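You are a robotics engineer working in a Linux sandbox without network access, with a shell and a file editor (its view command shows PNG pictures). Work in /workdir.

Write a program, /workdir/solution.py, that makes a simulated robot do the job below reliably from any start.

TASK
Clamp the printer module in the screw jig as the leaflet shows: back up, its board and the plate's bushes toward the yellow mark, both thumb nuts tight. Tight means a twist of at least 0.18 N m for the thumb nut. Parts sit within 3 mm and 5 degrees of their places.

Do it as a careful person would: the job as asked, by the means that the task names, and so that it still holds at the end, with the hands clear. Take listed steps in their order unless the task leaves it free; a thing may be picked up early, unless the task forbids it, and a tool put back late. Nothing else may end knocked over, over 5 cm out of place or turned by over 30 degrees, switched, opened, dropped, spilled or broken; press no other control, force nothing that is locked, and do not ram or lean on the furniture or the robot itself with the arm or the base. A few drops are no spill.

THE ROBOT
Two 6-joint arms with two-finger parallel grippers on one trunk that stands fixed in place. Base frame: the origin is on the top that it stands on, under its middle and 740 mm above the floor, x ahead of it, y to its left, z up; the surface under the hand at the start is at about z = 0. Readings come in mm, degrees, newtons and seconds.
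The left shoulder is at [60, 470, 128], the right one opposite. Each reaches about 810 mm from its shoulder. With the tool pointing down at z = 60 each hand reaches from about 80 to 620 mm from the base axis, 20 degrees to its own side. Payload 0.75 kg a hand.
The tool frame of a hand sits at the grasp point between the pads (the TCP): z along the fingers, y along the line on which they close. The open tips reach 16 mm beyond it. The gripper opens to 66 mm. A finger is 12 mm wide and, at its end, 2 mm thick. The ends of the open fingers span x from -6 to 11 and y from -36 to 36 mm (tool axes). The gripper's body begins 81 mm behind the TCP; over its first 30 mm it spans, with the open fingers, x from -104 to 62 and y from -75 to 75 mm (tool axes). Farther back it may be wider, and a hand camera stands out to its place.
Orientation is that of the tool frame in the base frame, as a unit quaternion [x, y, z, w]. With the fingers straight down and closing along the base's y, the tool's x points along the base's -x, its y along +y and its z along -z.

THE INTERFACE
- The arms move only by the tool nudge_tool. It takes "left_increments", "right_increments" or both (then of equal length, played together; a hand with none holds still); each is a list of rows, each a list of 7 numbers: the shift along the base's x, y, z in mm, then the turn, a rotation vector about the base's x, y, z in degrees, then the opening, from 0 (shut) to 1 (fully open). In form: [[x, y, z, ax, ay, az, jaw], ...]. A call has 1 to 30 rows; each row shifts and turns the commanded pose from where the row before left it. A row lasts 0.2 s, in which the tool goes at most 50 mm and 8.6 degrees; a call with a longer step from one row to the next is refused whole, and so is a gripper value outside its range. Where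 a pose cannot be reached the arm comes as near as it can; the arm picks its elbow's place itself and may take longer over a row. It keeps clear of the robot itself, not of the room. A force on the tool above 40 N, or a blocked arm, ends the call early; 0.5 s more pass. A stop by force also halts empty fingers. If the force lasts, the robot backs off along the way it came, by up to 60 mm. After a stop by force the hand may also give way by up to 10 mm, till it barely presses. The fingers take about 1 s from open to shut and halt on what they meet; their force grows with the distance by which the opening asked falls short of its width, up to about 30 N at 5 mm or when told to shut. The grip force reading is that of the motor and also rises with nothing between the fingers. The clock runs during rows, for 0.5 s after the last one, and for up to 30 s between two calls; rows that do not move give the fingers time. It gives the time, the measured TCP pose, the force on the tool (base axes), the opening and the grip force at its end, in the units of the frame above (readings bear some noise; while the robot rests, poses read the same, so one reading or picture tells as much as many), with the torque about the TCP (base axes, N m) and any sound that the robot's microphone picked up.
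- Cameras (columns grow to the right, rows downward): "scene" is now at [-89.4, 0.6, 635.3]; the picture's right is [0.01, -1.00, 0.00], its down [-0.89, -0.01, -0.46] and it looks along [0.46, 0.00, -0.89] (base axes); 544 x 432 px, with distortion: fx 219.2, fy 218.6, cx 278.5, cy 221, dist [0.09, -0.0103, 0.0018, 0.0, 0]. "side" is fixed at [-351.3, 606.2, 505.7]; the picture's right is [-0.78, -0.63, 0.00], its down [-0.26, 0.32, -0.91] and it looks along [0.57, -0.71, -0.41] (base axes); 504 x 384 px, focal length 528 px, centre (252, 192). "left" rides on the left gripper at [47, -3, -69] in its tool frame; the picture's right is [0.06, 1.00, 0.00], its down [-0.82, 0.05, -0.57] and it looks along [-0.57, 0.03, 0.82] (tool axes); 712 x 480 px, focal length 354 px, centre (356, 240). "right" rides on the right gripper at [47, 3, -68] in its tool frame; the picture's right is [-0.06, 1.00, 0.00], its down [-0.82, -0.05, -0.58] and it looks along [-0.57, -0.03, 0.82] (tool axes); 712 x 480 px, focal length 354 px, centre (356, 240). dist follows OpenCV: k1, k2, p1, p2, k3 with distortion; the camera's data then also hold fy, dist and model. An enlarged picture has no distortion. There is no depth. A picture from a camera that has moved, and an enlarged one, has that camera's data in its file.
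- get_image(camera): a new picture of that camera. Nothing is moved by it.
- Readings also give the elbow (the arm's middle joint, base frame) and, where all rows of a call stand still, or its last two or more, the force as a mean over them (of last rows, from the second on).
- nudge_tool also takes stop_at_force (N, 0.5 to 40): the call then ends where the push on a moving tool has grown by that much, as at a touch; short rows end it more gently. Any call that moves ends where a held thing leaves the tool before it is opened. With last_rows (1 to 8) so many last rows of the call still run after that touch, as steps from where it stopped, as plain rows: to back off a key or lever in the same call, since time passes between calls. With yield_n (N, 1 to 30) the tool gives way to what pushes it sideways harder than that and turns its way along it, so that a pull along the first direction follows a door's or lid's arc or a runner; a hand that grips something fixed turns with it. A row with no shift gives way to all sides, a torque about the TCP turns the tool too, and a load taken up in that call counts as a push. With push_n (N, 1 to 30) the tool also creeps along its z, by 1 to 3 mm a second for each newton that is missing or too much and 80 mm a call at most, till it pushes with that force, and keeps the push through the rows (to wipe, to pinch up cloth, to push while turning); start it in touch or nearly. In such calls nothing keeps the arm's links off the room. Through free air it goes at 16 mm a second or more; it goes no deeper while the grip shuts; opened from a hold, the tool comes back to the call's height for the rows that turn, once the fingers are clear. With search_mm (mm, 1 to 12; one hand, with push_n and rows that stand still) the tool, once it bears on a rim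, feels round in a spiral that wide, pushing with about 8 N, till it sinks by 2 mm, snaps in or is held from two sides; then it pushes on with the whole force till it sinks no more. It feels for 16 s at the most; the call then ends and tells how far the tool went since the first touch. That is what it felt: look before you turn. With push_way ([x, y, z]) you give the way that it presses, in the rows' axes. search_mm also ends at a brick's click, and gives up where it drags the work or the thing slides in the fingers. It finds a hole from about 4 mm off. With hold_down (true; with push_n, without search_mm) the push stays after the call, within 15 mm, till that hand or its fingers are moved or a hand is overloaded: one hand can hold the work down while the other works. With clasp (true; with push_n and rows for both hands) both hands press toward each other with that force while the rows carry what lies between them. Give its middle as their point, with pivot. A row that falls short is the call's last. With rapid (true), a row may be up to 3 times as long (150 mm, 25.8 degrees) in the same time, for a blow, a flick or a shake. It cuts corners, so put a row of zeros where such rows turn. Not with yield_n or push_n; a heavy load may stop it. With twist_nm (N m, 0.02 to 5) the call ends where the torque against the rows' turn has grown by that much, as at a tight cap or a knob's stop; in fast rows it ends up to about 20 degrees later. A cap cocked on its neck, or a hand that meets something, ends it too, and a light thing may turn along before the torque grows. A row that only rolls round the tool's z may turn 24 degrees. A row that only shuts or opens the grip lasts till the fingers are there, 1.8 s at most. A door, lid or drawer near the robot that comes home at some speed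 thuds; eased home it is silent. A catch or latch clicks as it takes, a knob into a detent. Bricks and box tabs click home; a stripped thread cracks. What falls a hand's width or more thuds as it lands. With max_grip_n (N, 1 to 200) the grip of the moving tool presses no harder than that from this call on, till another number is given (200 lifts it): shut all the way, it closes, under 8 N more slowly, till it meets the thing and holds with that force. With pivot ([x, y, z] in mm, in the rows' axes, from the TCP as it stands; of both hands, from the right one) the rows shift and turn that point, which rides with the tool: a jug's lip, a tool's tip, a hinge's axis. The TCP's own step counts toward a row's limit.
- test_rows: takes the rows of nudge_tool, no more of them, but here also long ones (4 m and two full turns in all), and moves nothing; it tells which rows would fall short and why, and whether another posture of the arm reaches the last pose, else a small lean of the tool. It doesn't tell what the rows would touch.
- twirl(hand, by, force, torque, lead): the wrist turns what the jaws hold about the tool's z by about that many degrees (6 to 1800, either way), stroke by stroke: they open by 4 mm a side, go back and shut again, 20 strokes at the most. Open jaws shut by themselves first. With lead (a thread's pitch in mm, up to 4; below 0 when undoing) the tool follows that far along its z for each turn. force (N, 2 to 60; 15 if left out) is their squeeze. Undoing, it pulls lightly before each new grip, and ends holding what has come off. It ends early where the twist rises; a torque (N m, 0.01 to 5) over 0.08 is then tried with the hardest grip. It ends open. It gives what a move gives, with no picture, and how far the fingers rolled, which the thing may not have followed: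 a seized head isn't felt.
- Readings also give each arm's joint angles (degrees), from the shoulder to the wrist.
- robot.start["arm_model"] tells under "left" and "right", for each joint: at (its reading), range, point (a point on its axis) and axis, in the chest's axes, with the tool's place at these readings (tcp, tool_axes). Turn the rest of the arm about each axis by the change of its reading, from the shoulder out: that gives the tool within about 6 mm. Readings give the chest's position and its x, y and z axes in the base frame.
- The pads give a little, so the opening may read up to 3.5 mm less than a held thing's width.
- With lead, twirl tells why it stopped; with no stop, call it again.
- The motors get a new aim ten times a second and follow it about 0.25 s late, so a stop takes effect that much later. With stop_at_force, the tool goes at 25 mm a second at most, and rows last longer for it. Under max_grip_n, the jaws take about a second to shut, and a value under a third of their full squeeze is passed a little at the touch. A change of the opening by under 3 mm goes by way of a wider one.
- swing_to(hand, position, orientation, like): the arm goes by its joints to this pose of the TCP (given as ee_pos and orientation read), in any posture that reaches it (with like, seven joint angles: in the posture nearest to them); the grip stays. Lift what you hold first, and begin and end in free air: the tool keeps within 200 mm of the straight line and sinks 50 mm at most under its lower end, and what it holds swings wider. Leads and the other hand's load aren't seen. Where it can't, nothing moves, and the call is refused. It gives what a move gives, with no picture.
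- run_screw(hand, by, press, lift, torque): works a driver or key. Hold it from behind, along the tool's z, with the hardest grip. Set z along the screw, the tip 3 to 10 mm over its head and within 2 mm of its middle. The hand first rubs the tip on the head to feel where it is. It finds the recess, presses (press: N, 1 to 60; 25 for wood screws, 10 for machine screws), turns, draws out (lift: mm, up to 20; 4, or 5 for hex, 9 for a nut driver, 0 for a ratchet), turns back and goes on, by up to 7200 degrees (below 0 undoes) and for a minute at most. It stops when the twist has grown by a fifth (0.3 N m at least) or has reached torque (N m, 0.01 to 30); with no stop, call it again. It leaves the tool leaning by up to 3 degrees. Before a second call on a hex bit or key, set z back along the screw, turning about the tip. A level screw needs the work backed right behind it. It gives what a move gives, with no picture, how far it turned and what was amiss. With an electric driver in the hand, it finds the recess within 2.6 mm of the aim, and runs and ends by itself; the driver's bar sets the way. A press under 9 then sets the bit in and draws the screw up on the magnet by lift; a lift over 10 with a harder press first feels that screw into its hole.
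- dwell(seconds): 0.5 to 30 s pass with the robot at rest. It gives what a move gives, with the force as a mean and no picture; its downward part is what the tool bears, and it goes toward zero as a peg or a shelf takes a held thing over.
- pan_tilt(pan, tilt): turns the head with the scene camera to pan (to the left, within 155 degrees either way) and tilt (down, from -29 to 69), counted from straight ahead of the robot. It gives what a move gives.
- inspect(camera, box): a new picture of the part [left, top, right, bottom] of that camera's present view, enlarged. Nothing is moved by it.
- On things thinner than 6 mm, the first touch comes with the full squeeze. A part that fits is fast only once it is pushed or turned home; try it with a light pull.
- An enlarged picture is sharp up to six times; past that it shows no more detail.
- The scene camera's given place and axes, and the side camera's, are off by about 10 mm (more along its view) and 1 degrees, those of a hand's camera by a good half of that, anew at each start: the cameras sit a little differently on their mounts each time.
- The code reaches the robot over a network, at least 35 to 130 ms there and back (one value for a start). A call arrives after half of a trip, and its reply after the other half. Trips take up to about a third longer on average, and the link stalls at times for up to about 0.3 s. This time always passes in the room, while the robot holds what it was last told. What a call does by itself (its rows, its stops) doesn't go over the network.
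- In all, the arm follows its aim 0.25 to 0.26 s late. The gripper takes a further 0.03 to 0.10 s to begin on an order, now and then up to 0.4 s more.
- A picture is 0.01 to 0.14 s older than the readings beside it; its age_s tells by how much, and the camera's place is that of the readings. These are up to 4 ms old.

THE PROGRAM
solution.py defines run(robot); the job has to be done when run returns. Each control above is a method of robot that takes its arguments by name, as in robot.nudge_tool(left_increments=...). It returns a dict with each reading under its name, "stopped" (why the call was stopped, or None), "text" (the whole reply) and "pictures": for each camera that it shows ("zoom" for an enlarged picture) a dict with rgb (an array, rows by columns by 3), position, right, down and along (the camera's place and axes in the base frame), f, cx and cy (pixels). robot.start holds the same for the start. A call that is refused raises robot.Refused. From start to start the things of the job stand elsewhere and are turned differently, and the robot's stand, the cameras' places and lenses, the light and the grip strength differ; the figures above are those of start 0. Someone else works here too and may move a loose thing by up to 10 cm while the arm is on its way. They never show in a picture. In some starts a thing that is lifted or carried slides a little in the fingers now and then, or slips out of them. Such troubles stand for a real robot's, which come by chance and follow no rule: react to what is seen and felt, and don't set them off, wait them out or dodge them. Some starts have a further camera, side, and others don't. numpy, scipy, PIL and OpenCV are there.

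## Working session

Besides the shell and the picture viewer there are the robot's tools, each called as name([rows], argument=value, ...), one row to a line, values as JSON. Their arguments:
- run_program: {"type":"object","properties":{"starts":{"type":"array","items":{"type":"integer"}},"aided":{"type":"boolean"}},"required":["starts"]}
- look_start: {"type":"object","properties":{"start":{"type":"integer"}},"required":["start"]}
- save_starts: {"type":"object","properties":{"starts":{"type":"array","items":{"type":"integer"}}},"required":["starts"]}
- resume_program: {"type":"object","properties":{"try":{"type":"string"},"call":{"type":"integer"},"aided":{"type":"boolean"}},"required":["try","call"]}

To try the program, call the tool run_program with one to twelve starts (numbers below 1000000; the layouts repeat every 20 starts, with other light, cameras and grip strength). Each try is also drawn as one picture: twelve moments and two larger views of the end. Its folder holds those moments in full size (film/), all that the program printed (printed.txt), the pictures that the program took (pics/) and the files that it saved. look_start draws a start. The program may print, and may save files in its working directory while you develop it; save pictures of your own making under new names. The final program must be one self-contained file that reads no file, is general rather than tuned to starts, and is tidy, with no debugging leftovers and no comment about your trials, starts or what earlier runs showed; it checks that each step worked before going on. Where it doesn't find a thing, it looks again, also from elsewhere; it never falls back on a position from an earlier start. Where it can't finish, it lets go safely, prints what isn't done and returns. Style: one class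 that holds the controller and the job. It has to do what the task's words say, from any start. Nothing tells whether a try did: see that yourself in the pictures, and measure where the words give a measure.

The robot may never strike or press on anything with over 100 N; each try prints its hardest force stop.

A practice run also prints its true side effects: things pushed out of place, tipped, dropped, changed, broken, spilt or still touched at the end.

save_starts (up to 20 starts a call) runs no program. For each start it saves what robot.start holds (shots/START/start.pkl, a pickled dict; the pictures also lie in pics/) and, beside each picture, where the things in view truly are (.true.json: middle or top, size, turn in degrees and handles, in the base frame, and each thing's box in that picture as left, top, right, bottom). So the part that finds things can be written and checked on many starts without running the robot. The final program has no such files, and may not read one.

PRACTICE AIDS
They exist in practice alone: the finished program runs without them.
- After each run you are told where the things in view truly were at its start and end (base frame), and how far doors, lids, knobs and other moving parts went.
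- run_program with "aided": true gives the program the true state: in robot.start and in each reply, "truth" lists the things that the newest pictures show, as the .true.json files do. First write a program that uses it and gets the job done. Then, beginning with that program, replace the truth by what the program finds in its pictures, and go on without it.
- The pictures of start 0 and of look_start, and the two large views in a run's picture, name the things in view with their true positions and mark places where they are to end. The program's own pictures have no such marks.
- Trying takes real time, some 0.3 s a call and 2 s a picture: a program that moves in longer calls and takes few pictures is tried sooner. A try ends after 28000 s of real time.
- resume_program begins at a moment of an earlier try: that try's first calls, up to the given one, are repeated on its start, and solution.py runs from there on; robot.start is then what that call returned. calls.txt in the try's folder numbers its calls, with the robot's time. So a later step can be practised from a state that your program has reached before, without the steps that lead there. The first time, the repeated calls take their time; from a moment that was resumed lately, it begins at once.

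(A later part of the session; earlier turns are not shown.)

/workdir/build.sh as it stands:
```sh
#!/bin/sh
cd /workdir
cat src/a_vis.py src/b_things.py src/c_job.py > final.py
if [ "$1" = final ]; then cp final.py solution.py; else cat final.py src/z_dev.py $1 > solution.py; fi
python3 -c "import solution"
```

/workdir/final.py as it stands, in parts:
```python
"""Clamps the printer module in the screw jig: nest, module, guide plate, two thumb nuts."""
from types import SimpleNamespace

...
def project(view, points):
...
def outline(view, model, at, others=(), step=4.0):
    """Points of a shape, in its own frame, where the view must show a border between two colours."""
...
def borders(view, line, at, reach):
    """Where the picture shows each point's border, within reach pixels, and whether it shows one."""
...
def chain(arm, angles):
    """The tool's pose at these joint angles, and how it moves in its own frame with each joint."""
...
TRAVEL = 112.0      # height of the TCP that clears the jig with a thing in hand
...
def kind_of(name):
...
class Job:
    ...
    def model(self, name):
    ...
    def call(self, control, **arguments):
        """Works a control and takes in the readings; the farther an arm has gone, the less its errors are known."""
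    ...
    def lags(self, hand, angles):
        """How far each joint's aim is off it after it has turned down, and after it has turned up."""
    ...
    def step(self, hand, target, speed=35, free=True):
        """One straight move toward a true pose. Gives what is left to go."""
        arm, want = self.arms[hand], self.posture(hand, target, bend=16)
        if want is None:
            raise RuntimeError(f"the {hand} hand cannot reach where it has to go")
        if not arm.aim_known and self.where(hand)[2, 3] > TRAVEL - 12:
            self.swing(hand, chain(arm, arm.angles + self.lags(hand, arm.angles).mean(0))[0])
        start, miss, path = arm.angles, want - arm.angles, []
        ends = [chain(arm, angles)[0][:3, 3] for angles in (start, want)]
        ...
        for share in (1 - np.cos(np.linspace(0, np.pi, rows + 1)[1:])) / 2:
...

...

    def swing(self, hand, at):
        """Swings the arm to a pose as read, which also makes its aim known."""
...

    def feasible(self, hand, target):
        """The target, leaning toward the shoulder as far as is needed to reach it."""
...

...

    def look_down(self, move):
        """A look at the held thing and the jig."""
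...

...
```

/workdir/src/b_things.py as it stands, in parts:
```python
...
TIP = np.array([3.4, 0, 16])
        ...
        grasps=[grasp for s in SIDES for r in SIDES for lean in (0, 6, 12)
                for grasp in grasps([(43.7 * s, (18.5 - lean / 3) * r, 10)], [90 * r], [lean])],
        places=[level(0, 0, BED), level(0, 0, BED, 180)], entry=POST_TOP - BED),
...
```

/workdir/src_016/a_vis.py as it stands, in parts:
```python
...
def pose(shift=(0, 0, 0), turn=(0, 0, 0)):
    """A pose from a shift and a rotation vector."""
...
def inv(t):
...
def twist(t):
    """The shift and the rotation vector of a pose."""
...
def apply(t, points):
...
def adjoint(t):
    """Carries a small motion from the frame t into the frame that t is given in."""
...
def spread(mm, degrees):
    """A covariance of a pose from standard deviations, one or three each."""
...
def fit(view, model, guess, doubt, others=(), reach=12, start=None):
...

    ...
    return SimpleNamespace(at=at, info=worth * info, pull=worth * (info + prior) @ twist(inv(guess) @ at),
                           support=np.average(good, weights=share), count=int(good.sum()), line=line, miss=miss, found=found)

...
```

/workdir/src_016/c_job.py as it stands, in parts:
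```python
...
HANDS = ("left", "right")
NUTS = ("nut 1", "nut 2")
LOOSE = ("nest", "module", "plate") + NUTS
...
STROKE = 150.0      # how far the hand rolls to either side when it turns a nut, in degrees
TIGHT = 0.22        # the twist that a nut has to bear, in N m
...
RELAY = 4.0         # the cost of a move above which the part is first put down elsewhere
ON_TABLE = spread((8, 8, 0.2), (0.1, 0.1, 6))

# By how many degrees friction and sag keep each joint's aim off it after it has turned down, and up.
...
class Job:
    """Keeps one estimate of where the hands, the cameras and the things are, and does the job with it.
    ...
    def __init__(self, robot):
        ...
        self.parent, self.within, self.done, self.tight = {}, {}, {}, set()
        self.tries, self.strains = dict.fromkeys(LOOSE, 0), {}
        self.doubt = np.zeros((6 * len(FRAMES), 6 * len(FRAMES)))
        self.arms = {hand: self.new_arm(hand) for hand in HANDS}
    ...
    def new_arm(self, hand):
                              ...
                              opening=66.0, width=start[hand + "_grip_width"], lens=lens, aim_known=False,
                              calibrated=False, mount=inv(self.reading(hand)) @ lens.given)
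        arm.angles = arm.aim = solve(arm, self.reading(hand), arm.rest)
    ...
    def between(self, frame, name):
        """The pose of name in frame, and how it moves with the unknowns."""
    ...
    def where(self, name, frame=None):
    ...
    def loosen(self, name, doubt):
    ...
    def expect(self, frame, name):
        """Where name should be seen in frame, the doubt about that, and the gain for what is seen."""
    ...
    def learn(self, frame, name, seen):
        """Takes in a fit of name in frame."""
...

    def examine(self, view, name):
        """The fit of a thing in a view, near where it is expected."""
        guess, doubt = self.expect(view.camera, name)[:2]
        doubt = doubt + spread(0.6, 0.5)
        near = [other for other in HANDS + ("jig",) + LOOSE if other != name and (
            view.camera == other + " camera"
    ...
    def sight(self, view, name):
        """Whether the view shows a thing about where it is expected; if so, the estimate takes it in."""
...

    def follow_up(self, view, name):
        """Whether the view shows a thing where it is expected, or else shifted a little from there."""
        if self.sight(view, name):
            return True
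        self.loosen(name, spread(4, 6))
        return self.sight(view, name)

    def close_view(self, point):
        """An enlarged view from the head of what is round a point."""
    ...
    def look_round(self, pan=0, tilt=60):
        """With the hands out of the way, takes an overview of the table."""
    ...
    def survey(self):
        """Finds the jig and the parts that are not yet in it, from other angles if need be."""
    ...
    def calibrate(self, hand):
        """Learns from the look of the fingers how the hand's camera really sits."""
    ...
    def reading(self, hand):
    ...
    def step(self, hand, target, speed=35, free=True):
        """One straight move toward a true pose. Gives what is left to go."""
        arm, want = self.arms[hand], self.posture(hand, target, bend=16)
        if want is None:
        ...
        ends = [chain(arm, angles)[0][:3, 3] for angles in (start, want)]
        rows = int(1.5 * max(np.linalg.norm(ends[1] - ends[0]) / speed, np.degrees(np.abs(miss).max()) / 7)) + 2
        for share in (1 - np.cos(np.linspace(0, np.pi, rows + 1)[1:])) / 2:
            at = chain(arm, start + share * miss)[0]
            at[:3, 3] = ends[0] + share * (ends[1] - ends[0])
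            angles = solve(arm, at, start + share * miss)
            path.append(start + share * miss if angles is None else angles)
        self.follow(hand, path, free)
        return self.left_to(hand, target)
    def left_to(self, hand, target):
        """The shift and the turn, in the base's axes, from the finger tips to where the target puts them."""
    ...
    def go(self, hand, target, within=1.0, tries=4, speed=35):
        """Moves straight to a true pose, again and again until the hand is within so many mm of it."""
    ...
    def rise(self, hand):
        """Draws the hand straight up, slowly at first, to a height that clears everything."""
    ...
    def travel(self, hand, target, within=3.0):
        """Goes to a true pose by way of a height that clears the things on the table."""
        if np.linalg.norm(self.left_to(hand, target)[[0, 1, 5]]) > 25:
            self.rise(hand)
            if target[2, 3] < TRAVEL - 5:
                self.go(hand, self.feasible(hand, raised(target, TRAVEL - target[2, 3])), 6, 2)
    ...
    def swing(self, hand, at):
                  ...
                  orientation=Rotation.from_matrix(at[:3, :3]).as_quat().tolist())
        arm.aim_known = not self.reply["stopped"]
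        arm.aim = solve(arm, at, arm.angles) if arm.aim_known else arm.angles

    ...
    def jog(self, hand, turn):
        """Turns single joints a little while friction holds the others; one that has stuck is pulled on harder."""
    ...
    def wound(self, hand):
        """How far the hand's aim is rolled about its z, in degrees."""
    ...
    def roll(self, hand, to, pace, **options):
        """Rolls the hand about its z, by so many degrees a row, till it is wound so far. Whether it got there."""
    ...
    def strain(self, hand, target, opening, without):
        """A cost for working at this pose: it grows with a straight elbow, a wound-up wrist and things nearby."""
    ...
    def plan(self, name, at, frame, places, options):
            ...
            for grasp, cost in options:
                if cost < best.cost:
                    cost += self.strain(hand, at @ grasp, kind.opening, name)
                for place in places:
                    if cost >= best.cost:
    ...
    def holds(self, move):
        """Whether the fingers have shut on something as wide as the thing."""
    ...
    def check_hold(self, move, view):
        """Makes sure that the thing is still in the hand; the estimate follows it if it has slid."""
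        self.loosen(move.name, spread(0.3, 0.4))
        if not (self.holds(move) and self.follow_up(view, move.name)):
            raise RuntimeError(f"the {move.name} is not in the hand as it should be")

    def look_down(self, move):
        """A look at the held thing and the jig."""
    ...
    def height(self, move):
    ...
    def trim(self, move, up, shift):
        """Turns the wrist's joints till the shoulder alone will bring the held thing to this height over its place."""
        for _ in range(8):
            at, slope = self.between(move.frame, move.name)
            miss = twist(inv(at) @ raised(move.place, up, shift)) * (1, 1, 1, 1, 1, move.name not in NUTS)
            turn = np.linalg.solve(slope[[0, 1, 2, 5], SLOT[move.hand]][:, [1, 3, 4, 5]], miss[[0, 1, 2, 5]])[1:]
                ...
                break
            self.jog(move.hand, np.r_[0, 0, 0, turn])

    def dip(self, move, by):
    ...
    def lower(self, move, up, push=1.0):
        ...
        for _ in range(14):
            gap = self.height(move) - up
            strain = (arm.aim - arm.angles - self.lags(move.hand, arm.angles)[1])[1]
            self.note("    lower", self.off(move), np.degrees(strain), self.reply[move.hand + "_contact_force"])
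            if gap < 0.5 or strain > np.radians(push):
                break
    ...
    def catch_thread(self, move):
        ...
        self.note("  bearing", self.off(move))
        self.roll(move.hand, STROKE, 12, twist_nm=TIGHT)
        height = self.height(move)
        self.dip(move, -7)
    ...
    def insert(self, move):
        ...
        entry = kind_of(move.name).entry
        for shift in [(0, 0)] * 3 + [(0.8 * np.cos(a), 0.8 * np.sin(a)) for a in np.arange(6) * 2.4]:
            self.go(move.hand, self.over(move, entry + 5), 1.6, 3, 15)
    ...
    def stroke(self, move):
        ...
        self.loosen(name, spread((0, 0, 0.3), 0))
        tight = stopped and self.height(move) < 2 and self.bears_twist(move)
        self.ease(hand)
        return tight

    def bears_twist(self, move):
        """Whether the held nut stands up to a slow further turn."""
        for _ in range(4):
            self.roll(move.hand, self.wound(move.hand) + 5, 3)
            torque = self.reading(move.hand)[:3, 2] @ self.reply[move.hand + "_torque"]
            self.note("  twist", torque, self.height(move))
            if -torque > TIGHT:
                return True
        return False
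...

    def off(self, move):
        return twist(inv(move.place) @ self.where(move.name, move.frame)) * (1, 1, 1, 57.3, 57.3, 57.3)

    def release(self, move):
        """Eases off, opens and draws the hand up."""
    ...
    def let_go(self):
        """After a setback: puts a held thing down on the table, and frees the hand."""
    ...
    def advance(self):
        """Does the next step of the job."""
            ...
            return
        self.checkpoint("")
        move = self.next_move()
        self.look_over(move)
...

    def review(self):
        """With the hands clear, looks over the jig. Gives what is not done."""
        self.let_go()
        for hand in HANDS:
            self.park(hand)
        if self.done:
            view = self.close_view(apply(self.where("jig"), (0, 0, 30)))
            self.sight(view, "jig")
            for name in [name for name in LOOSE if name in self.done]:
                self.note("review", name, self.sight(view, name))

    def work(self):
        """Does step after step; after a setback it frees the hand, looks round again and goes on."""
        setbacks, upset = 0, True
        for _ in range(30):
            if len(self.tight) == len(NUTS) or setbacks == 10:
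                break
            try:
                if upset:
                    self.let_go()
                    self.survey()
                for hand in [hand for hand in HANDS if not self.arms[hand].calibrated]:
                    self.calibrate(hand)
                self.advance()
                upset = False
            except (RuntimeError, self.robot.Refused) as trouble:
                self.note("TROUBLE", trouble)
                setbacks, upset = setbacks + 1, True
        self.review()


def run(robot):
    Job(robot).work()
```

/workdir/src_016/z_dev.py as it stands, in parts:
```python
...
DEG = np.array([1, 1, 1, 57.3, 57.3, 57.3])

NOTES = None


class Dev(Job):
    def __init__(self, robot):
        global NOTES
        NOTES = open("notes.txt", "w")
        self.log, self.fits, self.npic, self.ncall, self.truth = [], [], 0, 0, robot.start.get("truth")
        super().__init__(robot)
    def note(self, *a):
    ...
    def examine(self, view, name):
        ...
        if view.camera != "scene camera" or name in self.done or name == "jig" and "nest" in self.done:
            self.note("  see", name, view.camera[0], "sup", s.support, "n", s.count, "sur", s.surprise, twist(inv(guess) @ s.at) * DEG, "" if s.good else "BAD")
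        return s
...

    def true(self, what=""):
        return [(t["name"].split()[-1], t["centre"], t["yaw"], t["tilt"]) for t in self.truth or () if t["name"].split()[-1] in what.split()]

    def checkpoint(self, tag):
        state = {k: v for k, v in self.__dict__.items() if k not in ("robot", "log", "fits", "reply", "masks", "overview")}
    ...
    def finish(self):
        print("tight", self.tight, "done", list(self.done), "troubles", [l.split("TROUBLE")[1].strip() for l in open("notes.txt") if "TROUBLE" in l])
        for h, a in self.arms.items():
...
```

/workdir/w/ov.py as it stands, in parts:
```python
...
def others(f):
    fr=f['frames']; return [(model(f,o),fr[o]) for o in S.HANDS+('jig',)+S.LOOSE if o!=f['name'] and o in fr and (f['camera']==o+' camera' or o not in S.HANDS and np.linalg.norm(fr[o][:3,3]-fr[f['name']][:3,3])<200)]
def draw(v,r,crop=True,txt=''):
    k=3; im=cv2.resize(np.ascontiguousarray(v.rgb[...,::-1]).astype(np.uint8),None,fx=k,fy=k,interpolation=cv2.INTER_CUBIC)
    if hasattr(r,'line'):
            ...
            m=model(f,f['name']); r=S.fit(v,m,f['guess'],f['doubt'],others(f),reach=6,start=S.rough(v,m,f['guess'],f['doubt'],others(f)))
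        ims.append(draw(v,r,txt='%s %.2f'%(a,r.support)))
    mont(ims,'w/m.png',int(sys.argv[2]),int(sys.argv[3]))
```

```bash
cd /workdir && python3 - <<'E'
import re
p='src/b_things.py'; s=open(p).read()
s=s.replace("(18.5 - lean / 3) * r","(18.2 - lean / 3) * r")
open(p,'w').write(s)

p='src/c_job.py'; s=open(p).read()
def rep(a,b,n=1):
    global s
    assert s.count(a)==n,(a,s.count(a))
    s=s.replace(a,b)
s=re.sub(r'\n *self\.note\("(    trim|    lower|  bearing|  pulled|blocked|  regrip|placed)".*','',s)
rep('        self.checkpoint("")\n','')
rep('''    def off(self, move):
        return twist(inv(move.place) @ self.where(move.name, move.frame)) * (1, 1, 1, 57.3, 57.3, 57.3)

''','')
rep('''ON_TABLE = spread((8, 8, 0.2), (0.1, 0.1, 6))
''','''MAST_ROOM = 215.0   # how far from the mast the hand keeps on a long way
ON_TABLE = spread((8, 8, 0.2), (0.1, 0.1, 6))
SHIFTED = spread(4, 6)
SLID = spread((2, 0.3, 2.5), (2.5, 5, 1.5))     # in the tool's axes, about the pads
''')
rep('''        self.tries, self.strains = dict.fromkeys(LOOSE, 0), {}
''','''        self.tries, self.strains, self.failed = dict.fromkeys(LOOSE, 0), {}, []
''')
rep('''    def examine(self, view, name):
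        """The fit of a thing in a view, near where it is expected."""
        guess, doubt = self.expect(view.camera, name)[:2]
        doubt = doubt + spread(0.6, 0.5)
''','''    def examine(self, view, name, slack=0):
        """The fit of a thing in a view, near where it is expected; slack is a further doubt about its pose."""
        guess, doubt = self.expect(view.camera, name)[:2]
        doubt = doubt + spread(0.6, 0.5) + slack
''')
rep('''    def follow_up(self, view, name):
        """Whether the view shows a thing where it is expected, or else shifted a little from there."""
        if self.sight(view, name):
            return True
        self.loosen(name, spread(4, 6))
        return self.sight(view, name)
''','''    def follow_up(self, view, name, slack=SHIFTED):
        """Whether the view shows a thing where it is expected, or, if that fits clearly better, shifted by the slack."""
        seen = self.examine(view, name)
        shifted = seen if seen.good and seen.support > 0.92 else self.examine(view, name, slack)
        if shifted.good and shifted.support > seen.good * seen.support + 0.06:
            self.loosen(name, slack)
            seen = shifted
        if seen.good:
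            self.learn(view.camera, name, seen)
        return seen.good
''')
rep('''        """One straight move toward a true pose. Gives what is left to go."""
''','''        """One move toward a true pose, straight but for a bow round the mast. Gives what is left to go."""
''')
rep('''        rows = int(1.5 * max(np.linalg.norm(ends[1] - ends[0]) / speed, np.degrees(np.abs(miss).max()) / 7)) + 2
''','''        length, radii = np.linalg.norm(ends[1] - ends[0]), [np.hypot(*end[:2]) for end in ends]
        rows = int(1.5 * max(length / speed, np.degrees(np.abs(miss).max()) / 7)) + 2
''')
rep('''            at[:3, 3] = ends[0] + share * (ends[1] - ends[0])
''','''            at[:3, 3] = ends[0] + share * (ends[1] - ends[0])
            room = np.interp(share, (0, 1), radii) + 0.3 * max(0, length - 100) * np.sin(np.pi * share)
            at[:2, 3] *= max(1, min(room, MAST_ROOM) / np.hypot(*at[:2, 3]))
''')
rep('''        """Goes to a true pose by way of a height that clears the things on the table."""
        if np.linalg.norm(self.left_to(hand, target)[[0, 1, 5]]) > 25:
            self.rise(hand)
''','''        """Goes to a true pose by way of a height that clears the things on the table, and renews its aim there."""
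        if np.linalg.norm(self.left_to(hand, target)[[0, 1, 5]]) > 25:
            self.rise(hand)
            self.arms[hand].aim_known = False
''')
rep('''        arm.aim_known = not self.reply["stopped"]
''','''        arm.aim_known, arm.habit = not self.reply["stopped"], arm.habit - arm.habit.mean(0) / 2
''')
rep('''                if cost < best.cost:
                    cost += self.strain(hand, at @ grasp, kind.opening, name)
''','''                cost += sum(move.hand == hand and move.grasp is grasp for move in self.failed)
                if cost < best.cost:
                    cost += self.strain(hand, at @ grasp, kind.opening, name)
''')
rep('''        self.loosen(move.name, spread(0.3, 0.4))
        if not (self.holds(move) and self.follow_up(view, move.name)):
''','''        self.loosen(move.name, spread(0.3, 0.4))
        pads = adjoint(self.where(move.hand, move.name) @ pose(TIP * 0.6))
        slacks = pads @ SLID @ pads.T, SHIFTED
        if not (self.holds(move) and any(self.follow_up(view, move.name, slack) for slack in slacks)):
''')
rep('''        for _ in range(8):
            at, slope = self.between(move.frame, move.name)
''','''        last, share = np.zeros(3), np.ones(3)
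        for _ in range(8):
            at, slope = self.between(move.frame, move.name)
''')
rep('''            self.jog(move.hand, np.r_[0, 0, 0, turn])
''','''            last, share = turn, np.where(turn * last < 0, share / 2, share)
            self.jog(move.hand, np.r_[0, 0, 0, share * turn])
''')
rep('''            gap = self.height(move) - up
            strain''','''            gap, aside = self.height(move) - up, (self.where(move.name, move.frame) - move.place)[:2, 3]
            strain''')
rep('''            if gap < 0.5 or strain > np.radians(push):''','''            if gap < 0.5 or strain > np.radians(push) or np.hypot(*aside) > 6:''')
rep('''for a in np.arange(6) * 2.4]:''','''for a in np.arange(4) * 2.4]:''')
rep('''        self.roll(move.hand, STROKE, 12, twist_nm=TIGHT)
        height''','''        self.roll(move.hand, STROKE, 12, twist_nm=TIGHT)
        height''')
rep('''        tight = stopped and self.height(move) < 2 and self.bears_twist(move)
''','''        if not stopped:
            self.arms[hand].drags.append(self.twisting(hand))
        tight = stopped and self.height(move) < 2 and self.bears_twist(move)
''')
rep('''    def bears_twist(self, move):
        """Whether the held nut stands up to a slow further turn."""
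        for _ in range(4):
            self.roll(move.hand, self.wound(move.hand) + 5, 3)
            torque = self.reading(move.hand)[:3, 2] @ self.reply[move.hand + "_torque"]
            self.note("  twist", torque, self.height(move))
            if -torque > TIGHT:
''','''    def twisting(self, hand):
        """The torque with which the hand turns clockwise, its own friction included."""
        return -self.reading(hand)[:3, 2] @ self.reply[hand + "_torque"]

    def bears_twist(self, move):
        """Whether the held nut stands up to a slow further turn, beyond the drag felt while it ran free."""
        for _ in range(4):
            self.roll(move.hand, self.wound(move.hand) + 5, 3)
            if self.twisting(move.hand) > TIGHT + np.mean(self.arms[move.hand].drags or [0.1]):
''')
rep('''calibrated=False, mount=''','''calibrated=False, drags=[], mount=''')
i=s.index('    def review(self):')
s=s[:i]+'''    def review(self):
        """With the hands clear, looks over the jig. Gives what is not done."""
        undone = [f"the {name} is not in the jig" for name in LOOSE if name not in self.done]
        undone += [f"the {name} is not tight" for name in NUTS if name in self.done and name not in self.tight]
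        try:
            self.let_go()
            self.look_round()
        except (RuntimeError, self.robot.Refused) as trouble:
            return undone + [f"the hands may not be clear: {trouble}"]
        if self.done:
            view = self.close_view(apply(self.where("jig"), (0, 0, 30)))
            self.sight(view, "jig")
            showing = [name for name in self.done if name != "module" or "plate" not in self.done]
            undone += [f"the {name} is not to be seen in its place" for name in showing if not self.sight(view, name)]
        return undone

    def work(self):
        """Does step after step; after a setback it frees the hand, looks round again and goes on."""
        setbacks, upset = 0, True
        for _ in range(40):
            if len(self.tight) == len(NUTS) or setbacks == 12:
                break
            try:
                if upset:
                    self.let_go()
                    self.survey()
                for hand in [hand for hand in HANDS if not self.arms[hand].calibrated]:
                    self.calibrate(hand)
                self.advance()
                upset = False
            except (RuntimeError, self.robot.Refused) as trouble:
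                print("Setback:", trouble)
                setbacks, upset = setbacks + 1, True
                self.failed += [self.move] if self.move else []
        undone = self.review()
        print("Not done: " + "; ".join(undone) if undone else "The module is clamped and both nuts are tight.")


def run(robot):
    Job(robot).work()
'''
open(p,'w').write(s)
print('note' in s)

p='src/a_vis.py'; s=open(p).read()
rep('''count=int(good.sum()), line=line, miss=miss, found=found)''','''count=int(good.sum()))''')
open(p,'w').write(s)
E
sed -n 260,346p src/a_vis.py
```

```text
False
        if len(line.points) < 8:
            break
        draws = np.r_[[best], chance.multivariate_normal(best, cloud, 700)]
        moved = line.points @ Rotation.from_rotvec(draws[:, 3:]).as_matrix().transpose(0, 2, 1) + draws[:, None, :3]
        pixels = project(view, apply(guess, moved))
        scatter = np.median(np.linalg.norm(pixels - pixels[0], axis=2))
        if scatter < 3:
            break
        gap = np.clip(scatter / 4, 2, 14)
        blurred = cv2.GaussianBlur(view.tints, (0, 0), gap / 2)
        rise = sample(blurred, pixels + gap * line.normals) - sample(blurred, pixels - gap * line.normals)
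        order = np.argsort(-np.clip(np.sum(rise * line.change, 2), -0.3, 0.8).mean(1))
        best, cloud = draws[order[0]], np.cov(draws[order[:25]].T) + 0.03 * cloud
    return guess @ pose(best[:3], best[3:])


def colours_in(rgb, shown=True):
    """For each colour, where a picture shows it."""
    hue, strength, light = cv2.split(cv2.cvtColor(rgb, cv2.COLOR_RGB2HSV))
    mat = shown & (hue > 150) & (hue < 215) & (strength > 0.12)
    usual = np.median(light[mat]) if mat.any() else 128
    masks = {"mat": mat & ((strength > 0.4) | (light > 0.9 * usual)),
             "white": (strength < 0.25) & (light > 0.9 * usual),
             "black": (strength < 0.45) & (light < 0.9 * usual),
             "red": ((hue > 340) | (hue < 14)) & (strength > 0.3),
             "brown": (hue > 14) & (hue < 42) & (strength > 0.2),
             "yellow": (hue > 42) & (hue < 90) & (strength > 0.2) & (light > 0.6 * usual)}
    return {colour: (mask & shown).astype(np.float32) for colour, mask in masks.items()}


def matches(view, camera, model, spot, attitudes, floor):
    """For each attitude, the pose near the spot in which a shape's colours cover the view's best; the best first."""
    middle = (model.corners.min(0) + model.corners.max(0)) / 2
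    radius = np.linalg.norm(model.corners - middle, axis=1).max()
    seen, half = apply(inv(camera), spot), 30 + int(30 * min(1, 50 / radius))
    cell = view.f * radius / seen[2] / 29
    grid = project(view, seen) + cell * np.dstack(np.mgrid[-half:half + 1, -half:half + 1][::-1])
    masks = {colour: sample(cv2.GaussianBlur(mask, (0, 0), cell / 3), grid)
             for colour, mask in colours_in(view.rgb).items()}
    masks["steel"], masks["mixed"] = masks["white"], (1 - masks["mat"]) / 2
    merits = {n: 1.5 * masks.get(colour, masks["mixed"]) - 0.5 * masks["mat"] - 0.5
              for n, colour in enumerate(COLOURS) if n in model.colours}

    def stand(attitude, pixel):
        ray = camera[:3, :3] @ rays_of(view, pixel[None])[0]
        height = floor + model.corners[:, 2].min() - apply(attitude, model.corners - middle)[:, 2].min()
        return pose(camera[:3, 3] + ray * (height - camera[2, 3]) / ray[2]) @ attitude @ pose(-middle)

    rays, found = rays_of(view, grid[half - 30:half + 31, half - 30:half + 31].reshape(-1, 2)), []
    for attitude in attitudes:
        stencil = cast(model, inv(camera) @ stand(attitude, grid[half, half]), rays)[1].reshape(61, 61)
        score = sum(cv2.matchTemplate(merit, np.float32(stencil == n), cv2.TM_CCORR) for n, merit in merits.items())
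        _, best, _, (column, row) = cv2.minMaxLoc(score)
        found.append((best, stand(attitude, grid[row + 30, column + 30])))
    return [at for best, at in sorted(found, key=lambda entry: -entry[0]) if best > 0]


GRID = 3.0
TABLE = np.stack(np.meshgrid(np.arange(-60, 660, GRID), np.arange(-600, 600, GRID), indexing="ij"), -1)


def table_colours(view, camera):
    """For each colour, the points of the table's grid where the view shows it."""
    seen = apply(inv(camera), np.dstack([TABLE, np.full(TABLE.shape[:2], 10.0)]))
    pixels = project(view, seen)
    return colours_in(sample(view.rgb, pixels),
                      (seen[..., 2] > 20) & np.all((pixels > 0) & (pixels < view.size - 1), 2))


def patches(masks, colour, size, front=False):
    """Middles and turns of patches of this colour and size with mat round them, or in front, the likeliest first."""
    apart = (masks["mat"] + 1 - masks[colour]) / 2
    half = int(np.hypot(*size) / 2 / GRID) + 7
    offsets = GRID * np.dstack(np.mgrid[-half:half + 1, -half:half + 1])
    turns, scores = np.arange(-30, 31, 2) if front else np.arange(-90, 90, 6) if size[0] != size[1] else [0], []
    for turn in turns:
        local = offsets @ level(0, 0, 0, turn)[:2, :2]
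        beyond = np.max(np.abs(local) - np.array(size) / 2, 2)
        core, ring = beyond < 0, (beyond > 7) & (beyond < 19) & ((local[..., 0] < -size[0] / 2) | (not front))
        scores.append(cv2.filter2D(masks[colour], -1, core / core.sum(), borderType=cv2.BORDER_CONSTANT)
                      * cv2.filter2D(apart, -1, ring / ring.sum(), borderType=cv2.BORDER_CONSTANT) ** 2)
    score, found = np.max(scores, 0), []
    while len(found) < 4 and score.max() > 0.15:
        cell = np.unravel_index(score.argmax(), score.shape)
        found.append((*TABLE[cell], turns[np.argmax([s[cell] for s in scores])]))
        score[np.linalg.norm(TABLE - TABLE[cell], axis=2) < size[0]] = 0
    return found
```

```bash
cd /workdir && python3 - <<'E'
p='src/c_job.py'; s=open(p).read()
def rep(a,b,n=1):
    global s
    assert s.count(a)==n,(a,s.count(a))
    s=s.replace(a,b)
rep('''        if not arm.aim_known and self.where(hand)[2, 3] > TRAVEL - 12:
            self.swing(hand, chain(arm, arm.angles + self.lags(hand, arm.angles).mean(0))[0])
''','''        if not arm.aim_known and self.where(hand)[2, 3] > TRAVEL - 12:
            self.renew_aim(hand)
''')
i=s.index('    def swing(self'); j=s.index('    def feasible(')
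s=s[:i]+'''    def renew_aim(self, hand):
        """Swings the arm to where it is, which makes its aim known."""
        arm = self.arms[hand]
        aim = arm.angles + self.lags(hand, arm.angles).mean(0)
        at = chain(arm, aim)[0]
        with suppress(self.robot.Refused):
            self.call("swing_to", hand=hand, position=at[:3, 3].tolist(), like=self.reply[hand + "_joint angles"],
                      orientation=Rotation.from_matrix(at[:3, :3]).as_quat().tolist())
            arm.aim_known, arm.habit = not self.reply["stopped"], arm.habit - arm.habit.mean(0) / 2
            arm.aim = aim if arm.aim_known else arm.angles

'''+s[j:]
open(p,'w').write(s)
p='src/a_vis.py'; s=open(p).read()
rep('from types import','from contextlib import suppress\nfrom types import')
open(p,'w').write(s)

p='src/z_dev.py'; s=open(p).read()
rep('''    def examine(self, view, name):
        guess, doubt = self.expect(view.camera, name)[:2]
        s = super().examine(view, name)
''','''    def examine(self, view, name, slack=0):
        guess, doubt = self.expect(view.camera, name)[:2]
        s = super().examine(view, name, slack)
''')
rep('''self.note("  see", name, view.camera[0],''','''self.note("  see" + "+" * (np.ndim(slack) > 0), name, view.camera[0],''')
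i=s.index('    def swing(self'); j=s.index('    def true(')
s=s[:i]+'''    def off(self, move):
        return twist(inv(move.place) @ self.where(move.name, move.frame)) * DEG

    def jog(self, hand, turn):
        super().jog(hand, turn)
        arm = self.arms[hand]
        strain = (arm.aim - arm.angles - self.lags(hand, arm.angles)[1])[1]
        self.note("    dip " if turn[1] else "    trim", np.degrees(turn[[1, 3, 4, 5]]), "->", self.off(self.move), np.degrees(strain), self.reply[hand + "_contact_force"])

    def slide_in(self, move):
        ok = super().slide_in(move)
        self.note("  slid in" if ok else "blocked", self.off(move))
        return ok

    def catch_thread(self, move):
        ok = super().catch_thread(move)
        self.note("  caught" if ok else "blocked", self.off(move))
        return ok

    def twisting(self, hand):
        t = super().twisting(hand)
        self.note("  twist", t, self.height(self.move))
        return t

    def accept(self, name):
        ok = super().accept(name)
        if self.tries[name] and name not in NUTS:
            self.note("placed", name, ok, min([twist(inv(p) @ self.where(name, "jig")) * DEG for p in kind_of(name).places], key=np.linalg.norm))
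        return ok

'''+s[j:]
i=s.index('    def checkpoint('); j=s.index('    def look_down(')
s=s[:i]+s[j:]
rep('''        global NOTES
        NOTES = open("notes.txt", "w")
''','''        global NOTES, DEV
        NOTES, DEV = open("notes.txt", "w"), self
''')
rep('''NOTES = None
''','''NOTES = DEV = None
import builtins


def print(*a, **k):
    if a and a[0] == "Setback:":
        DEV.note("TROUBLE", *a[1:])
    else:
        builtins.print(*a, **k)
''')
rep('''print("tight", self.tight, "done", list(self.done), "troubles",''','''print("troubles",''')
open(p,'w').write(s)

p='w/ov.py'; s=open(p).read()
rep('''def draw(v,r,crop=True,txt=''):
''','''def draw(v,r,crop=True,txt='',m=None,o=()):
    if m is not None:
        r.line=S.outline(v,m,r.at,o)
        if len(r.line.points): t,r.found=S.borders(v,r.line,r.at,2.5); r.miss=np.linalg.norm(t-S.project(v,S.apply(r.at,r.line.points)),axis=1)
        else: del r.line
''')
rep("txt='%s %.2f'%(a,r.support))","txt='%s %.2f'%(a,r.support),m=model(f,f['name']),o=others(f))")
open(p,'w').write(s)
E
./build.sh && python3 -m pyflakes final.py 2>&1 | head; awk 'length>120' final.py
```

```text
python3.13: No module named pyflakes
        """Whether the view shows a thing where it is expected, or, if that fits clearly better, shifted by the slack."""
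```

```bash
cd /workdir && sed -i 's/"""Whether the view shows a thing where it is expected, or, if that fits clearly better, shifted by the slack."""/"""Whether the view shows a thing where it is expected or, if that fits clearly better, within the slack."""/' src/c_job.py && ./build.sh
```

```text
(no output)
```

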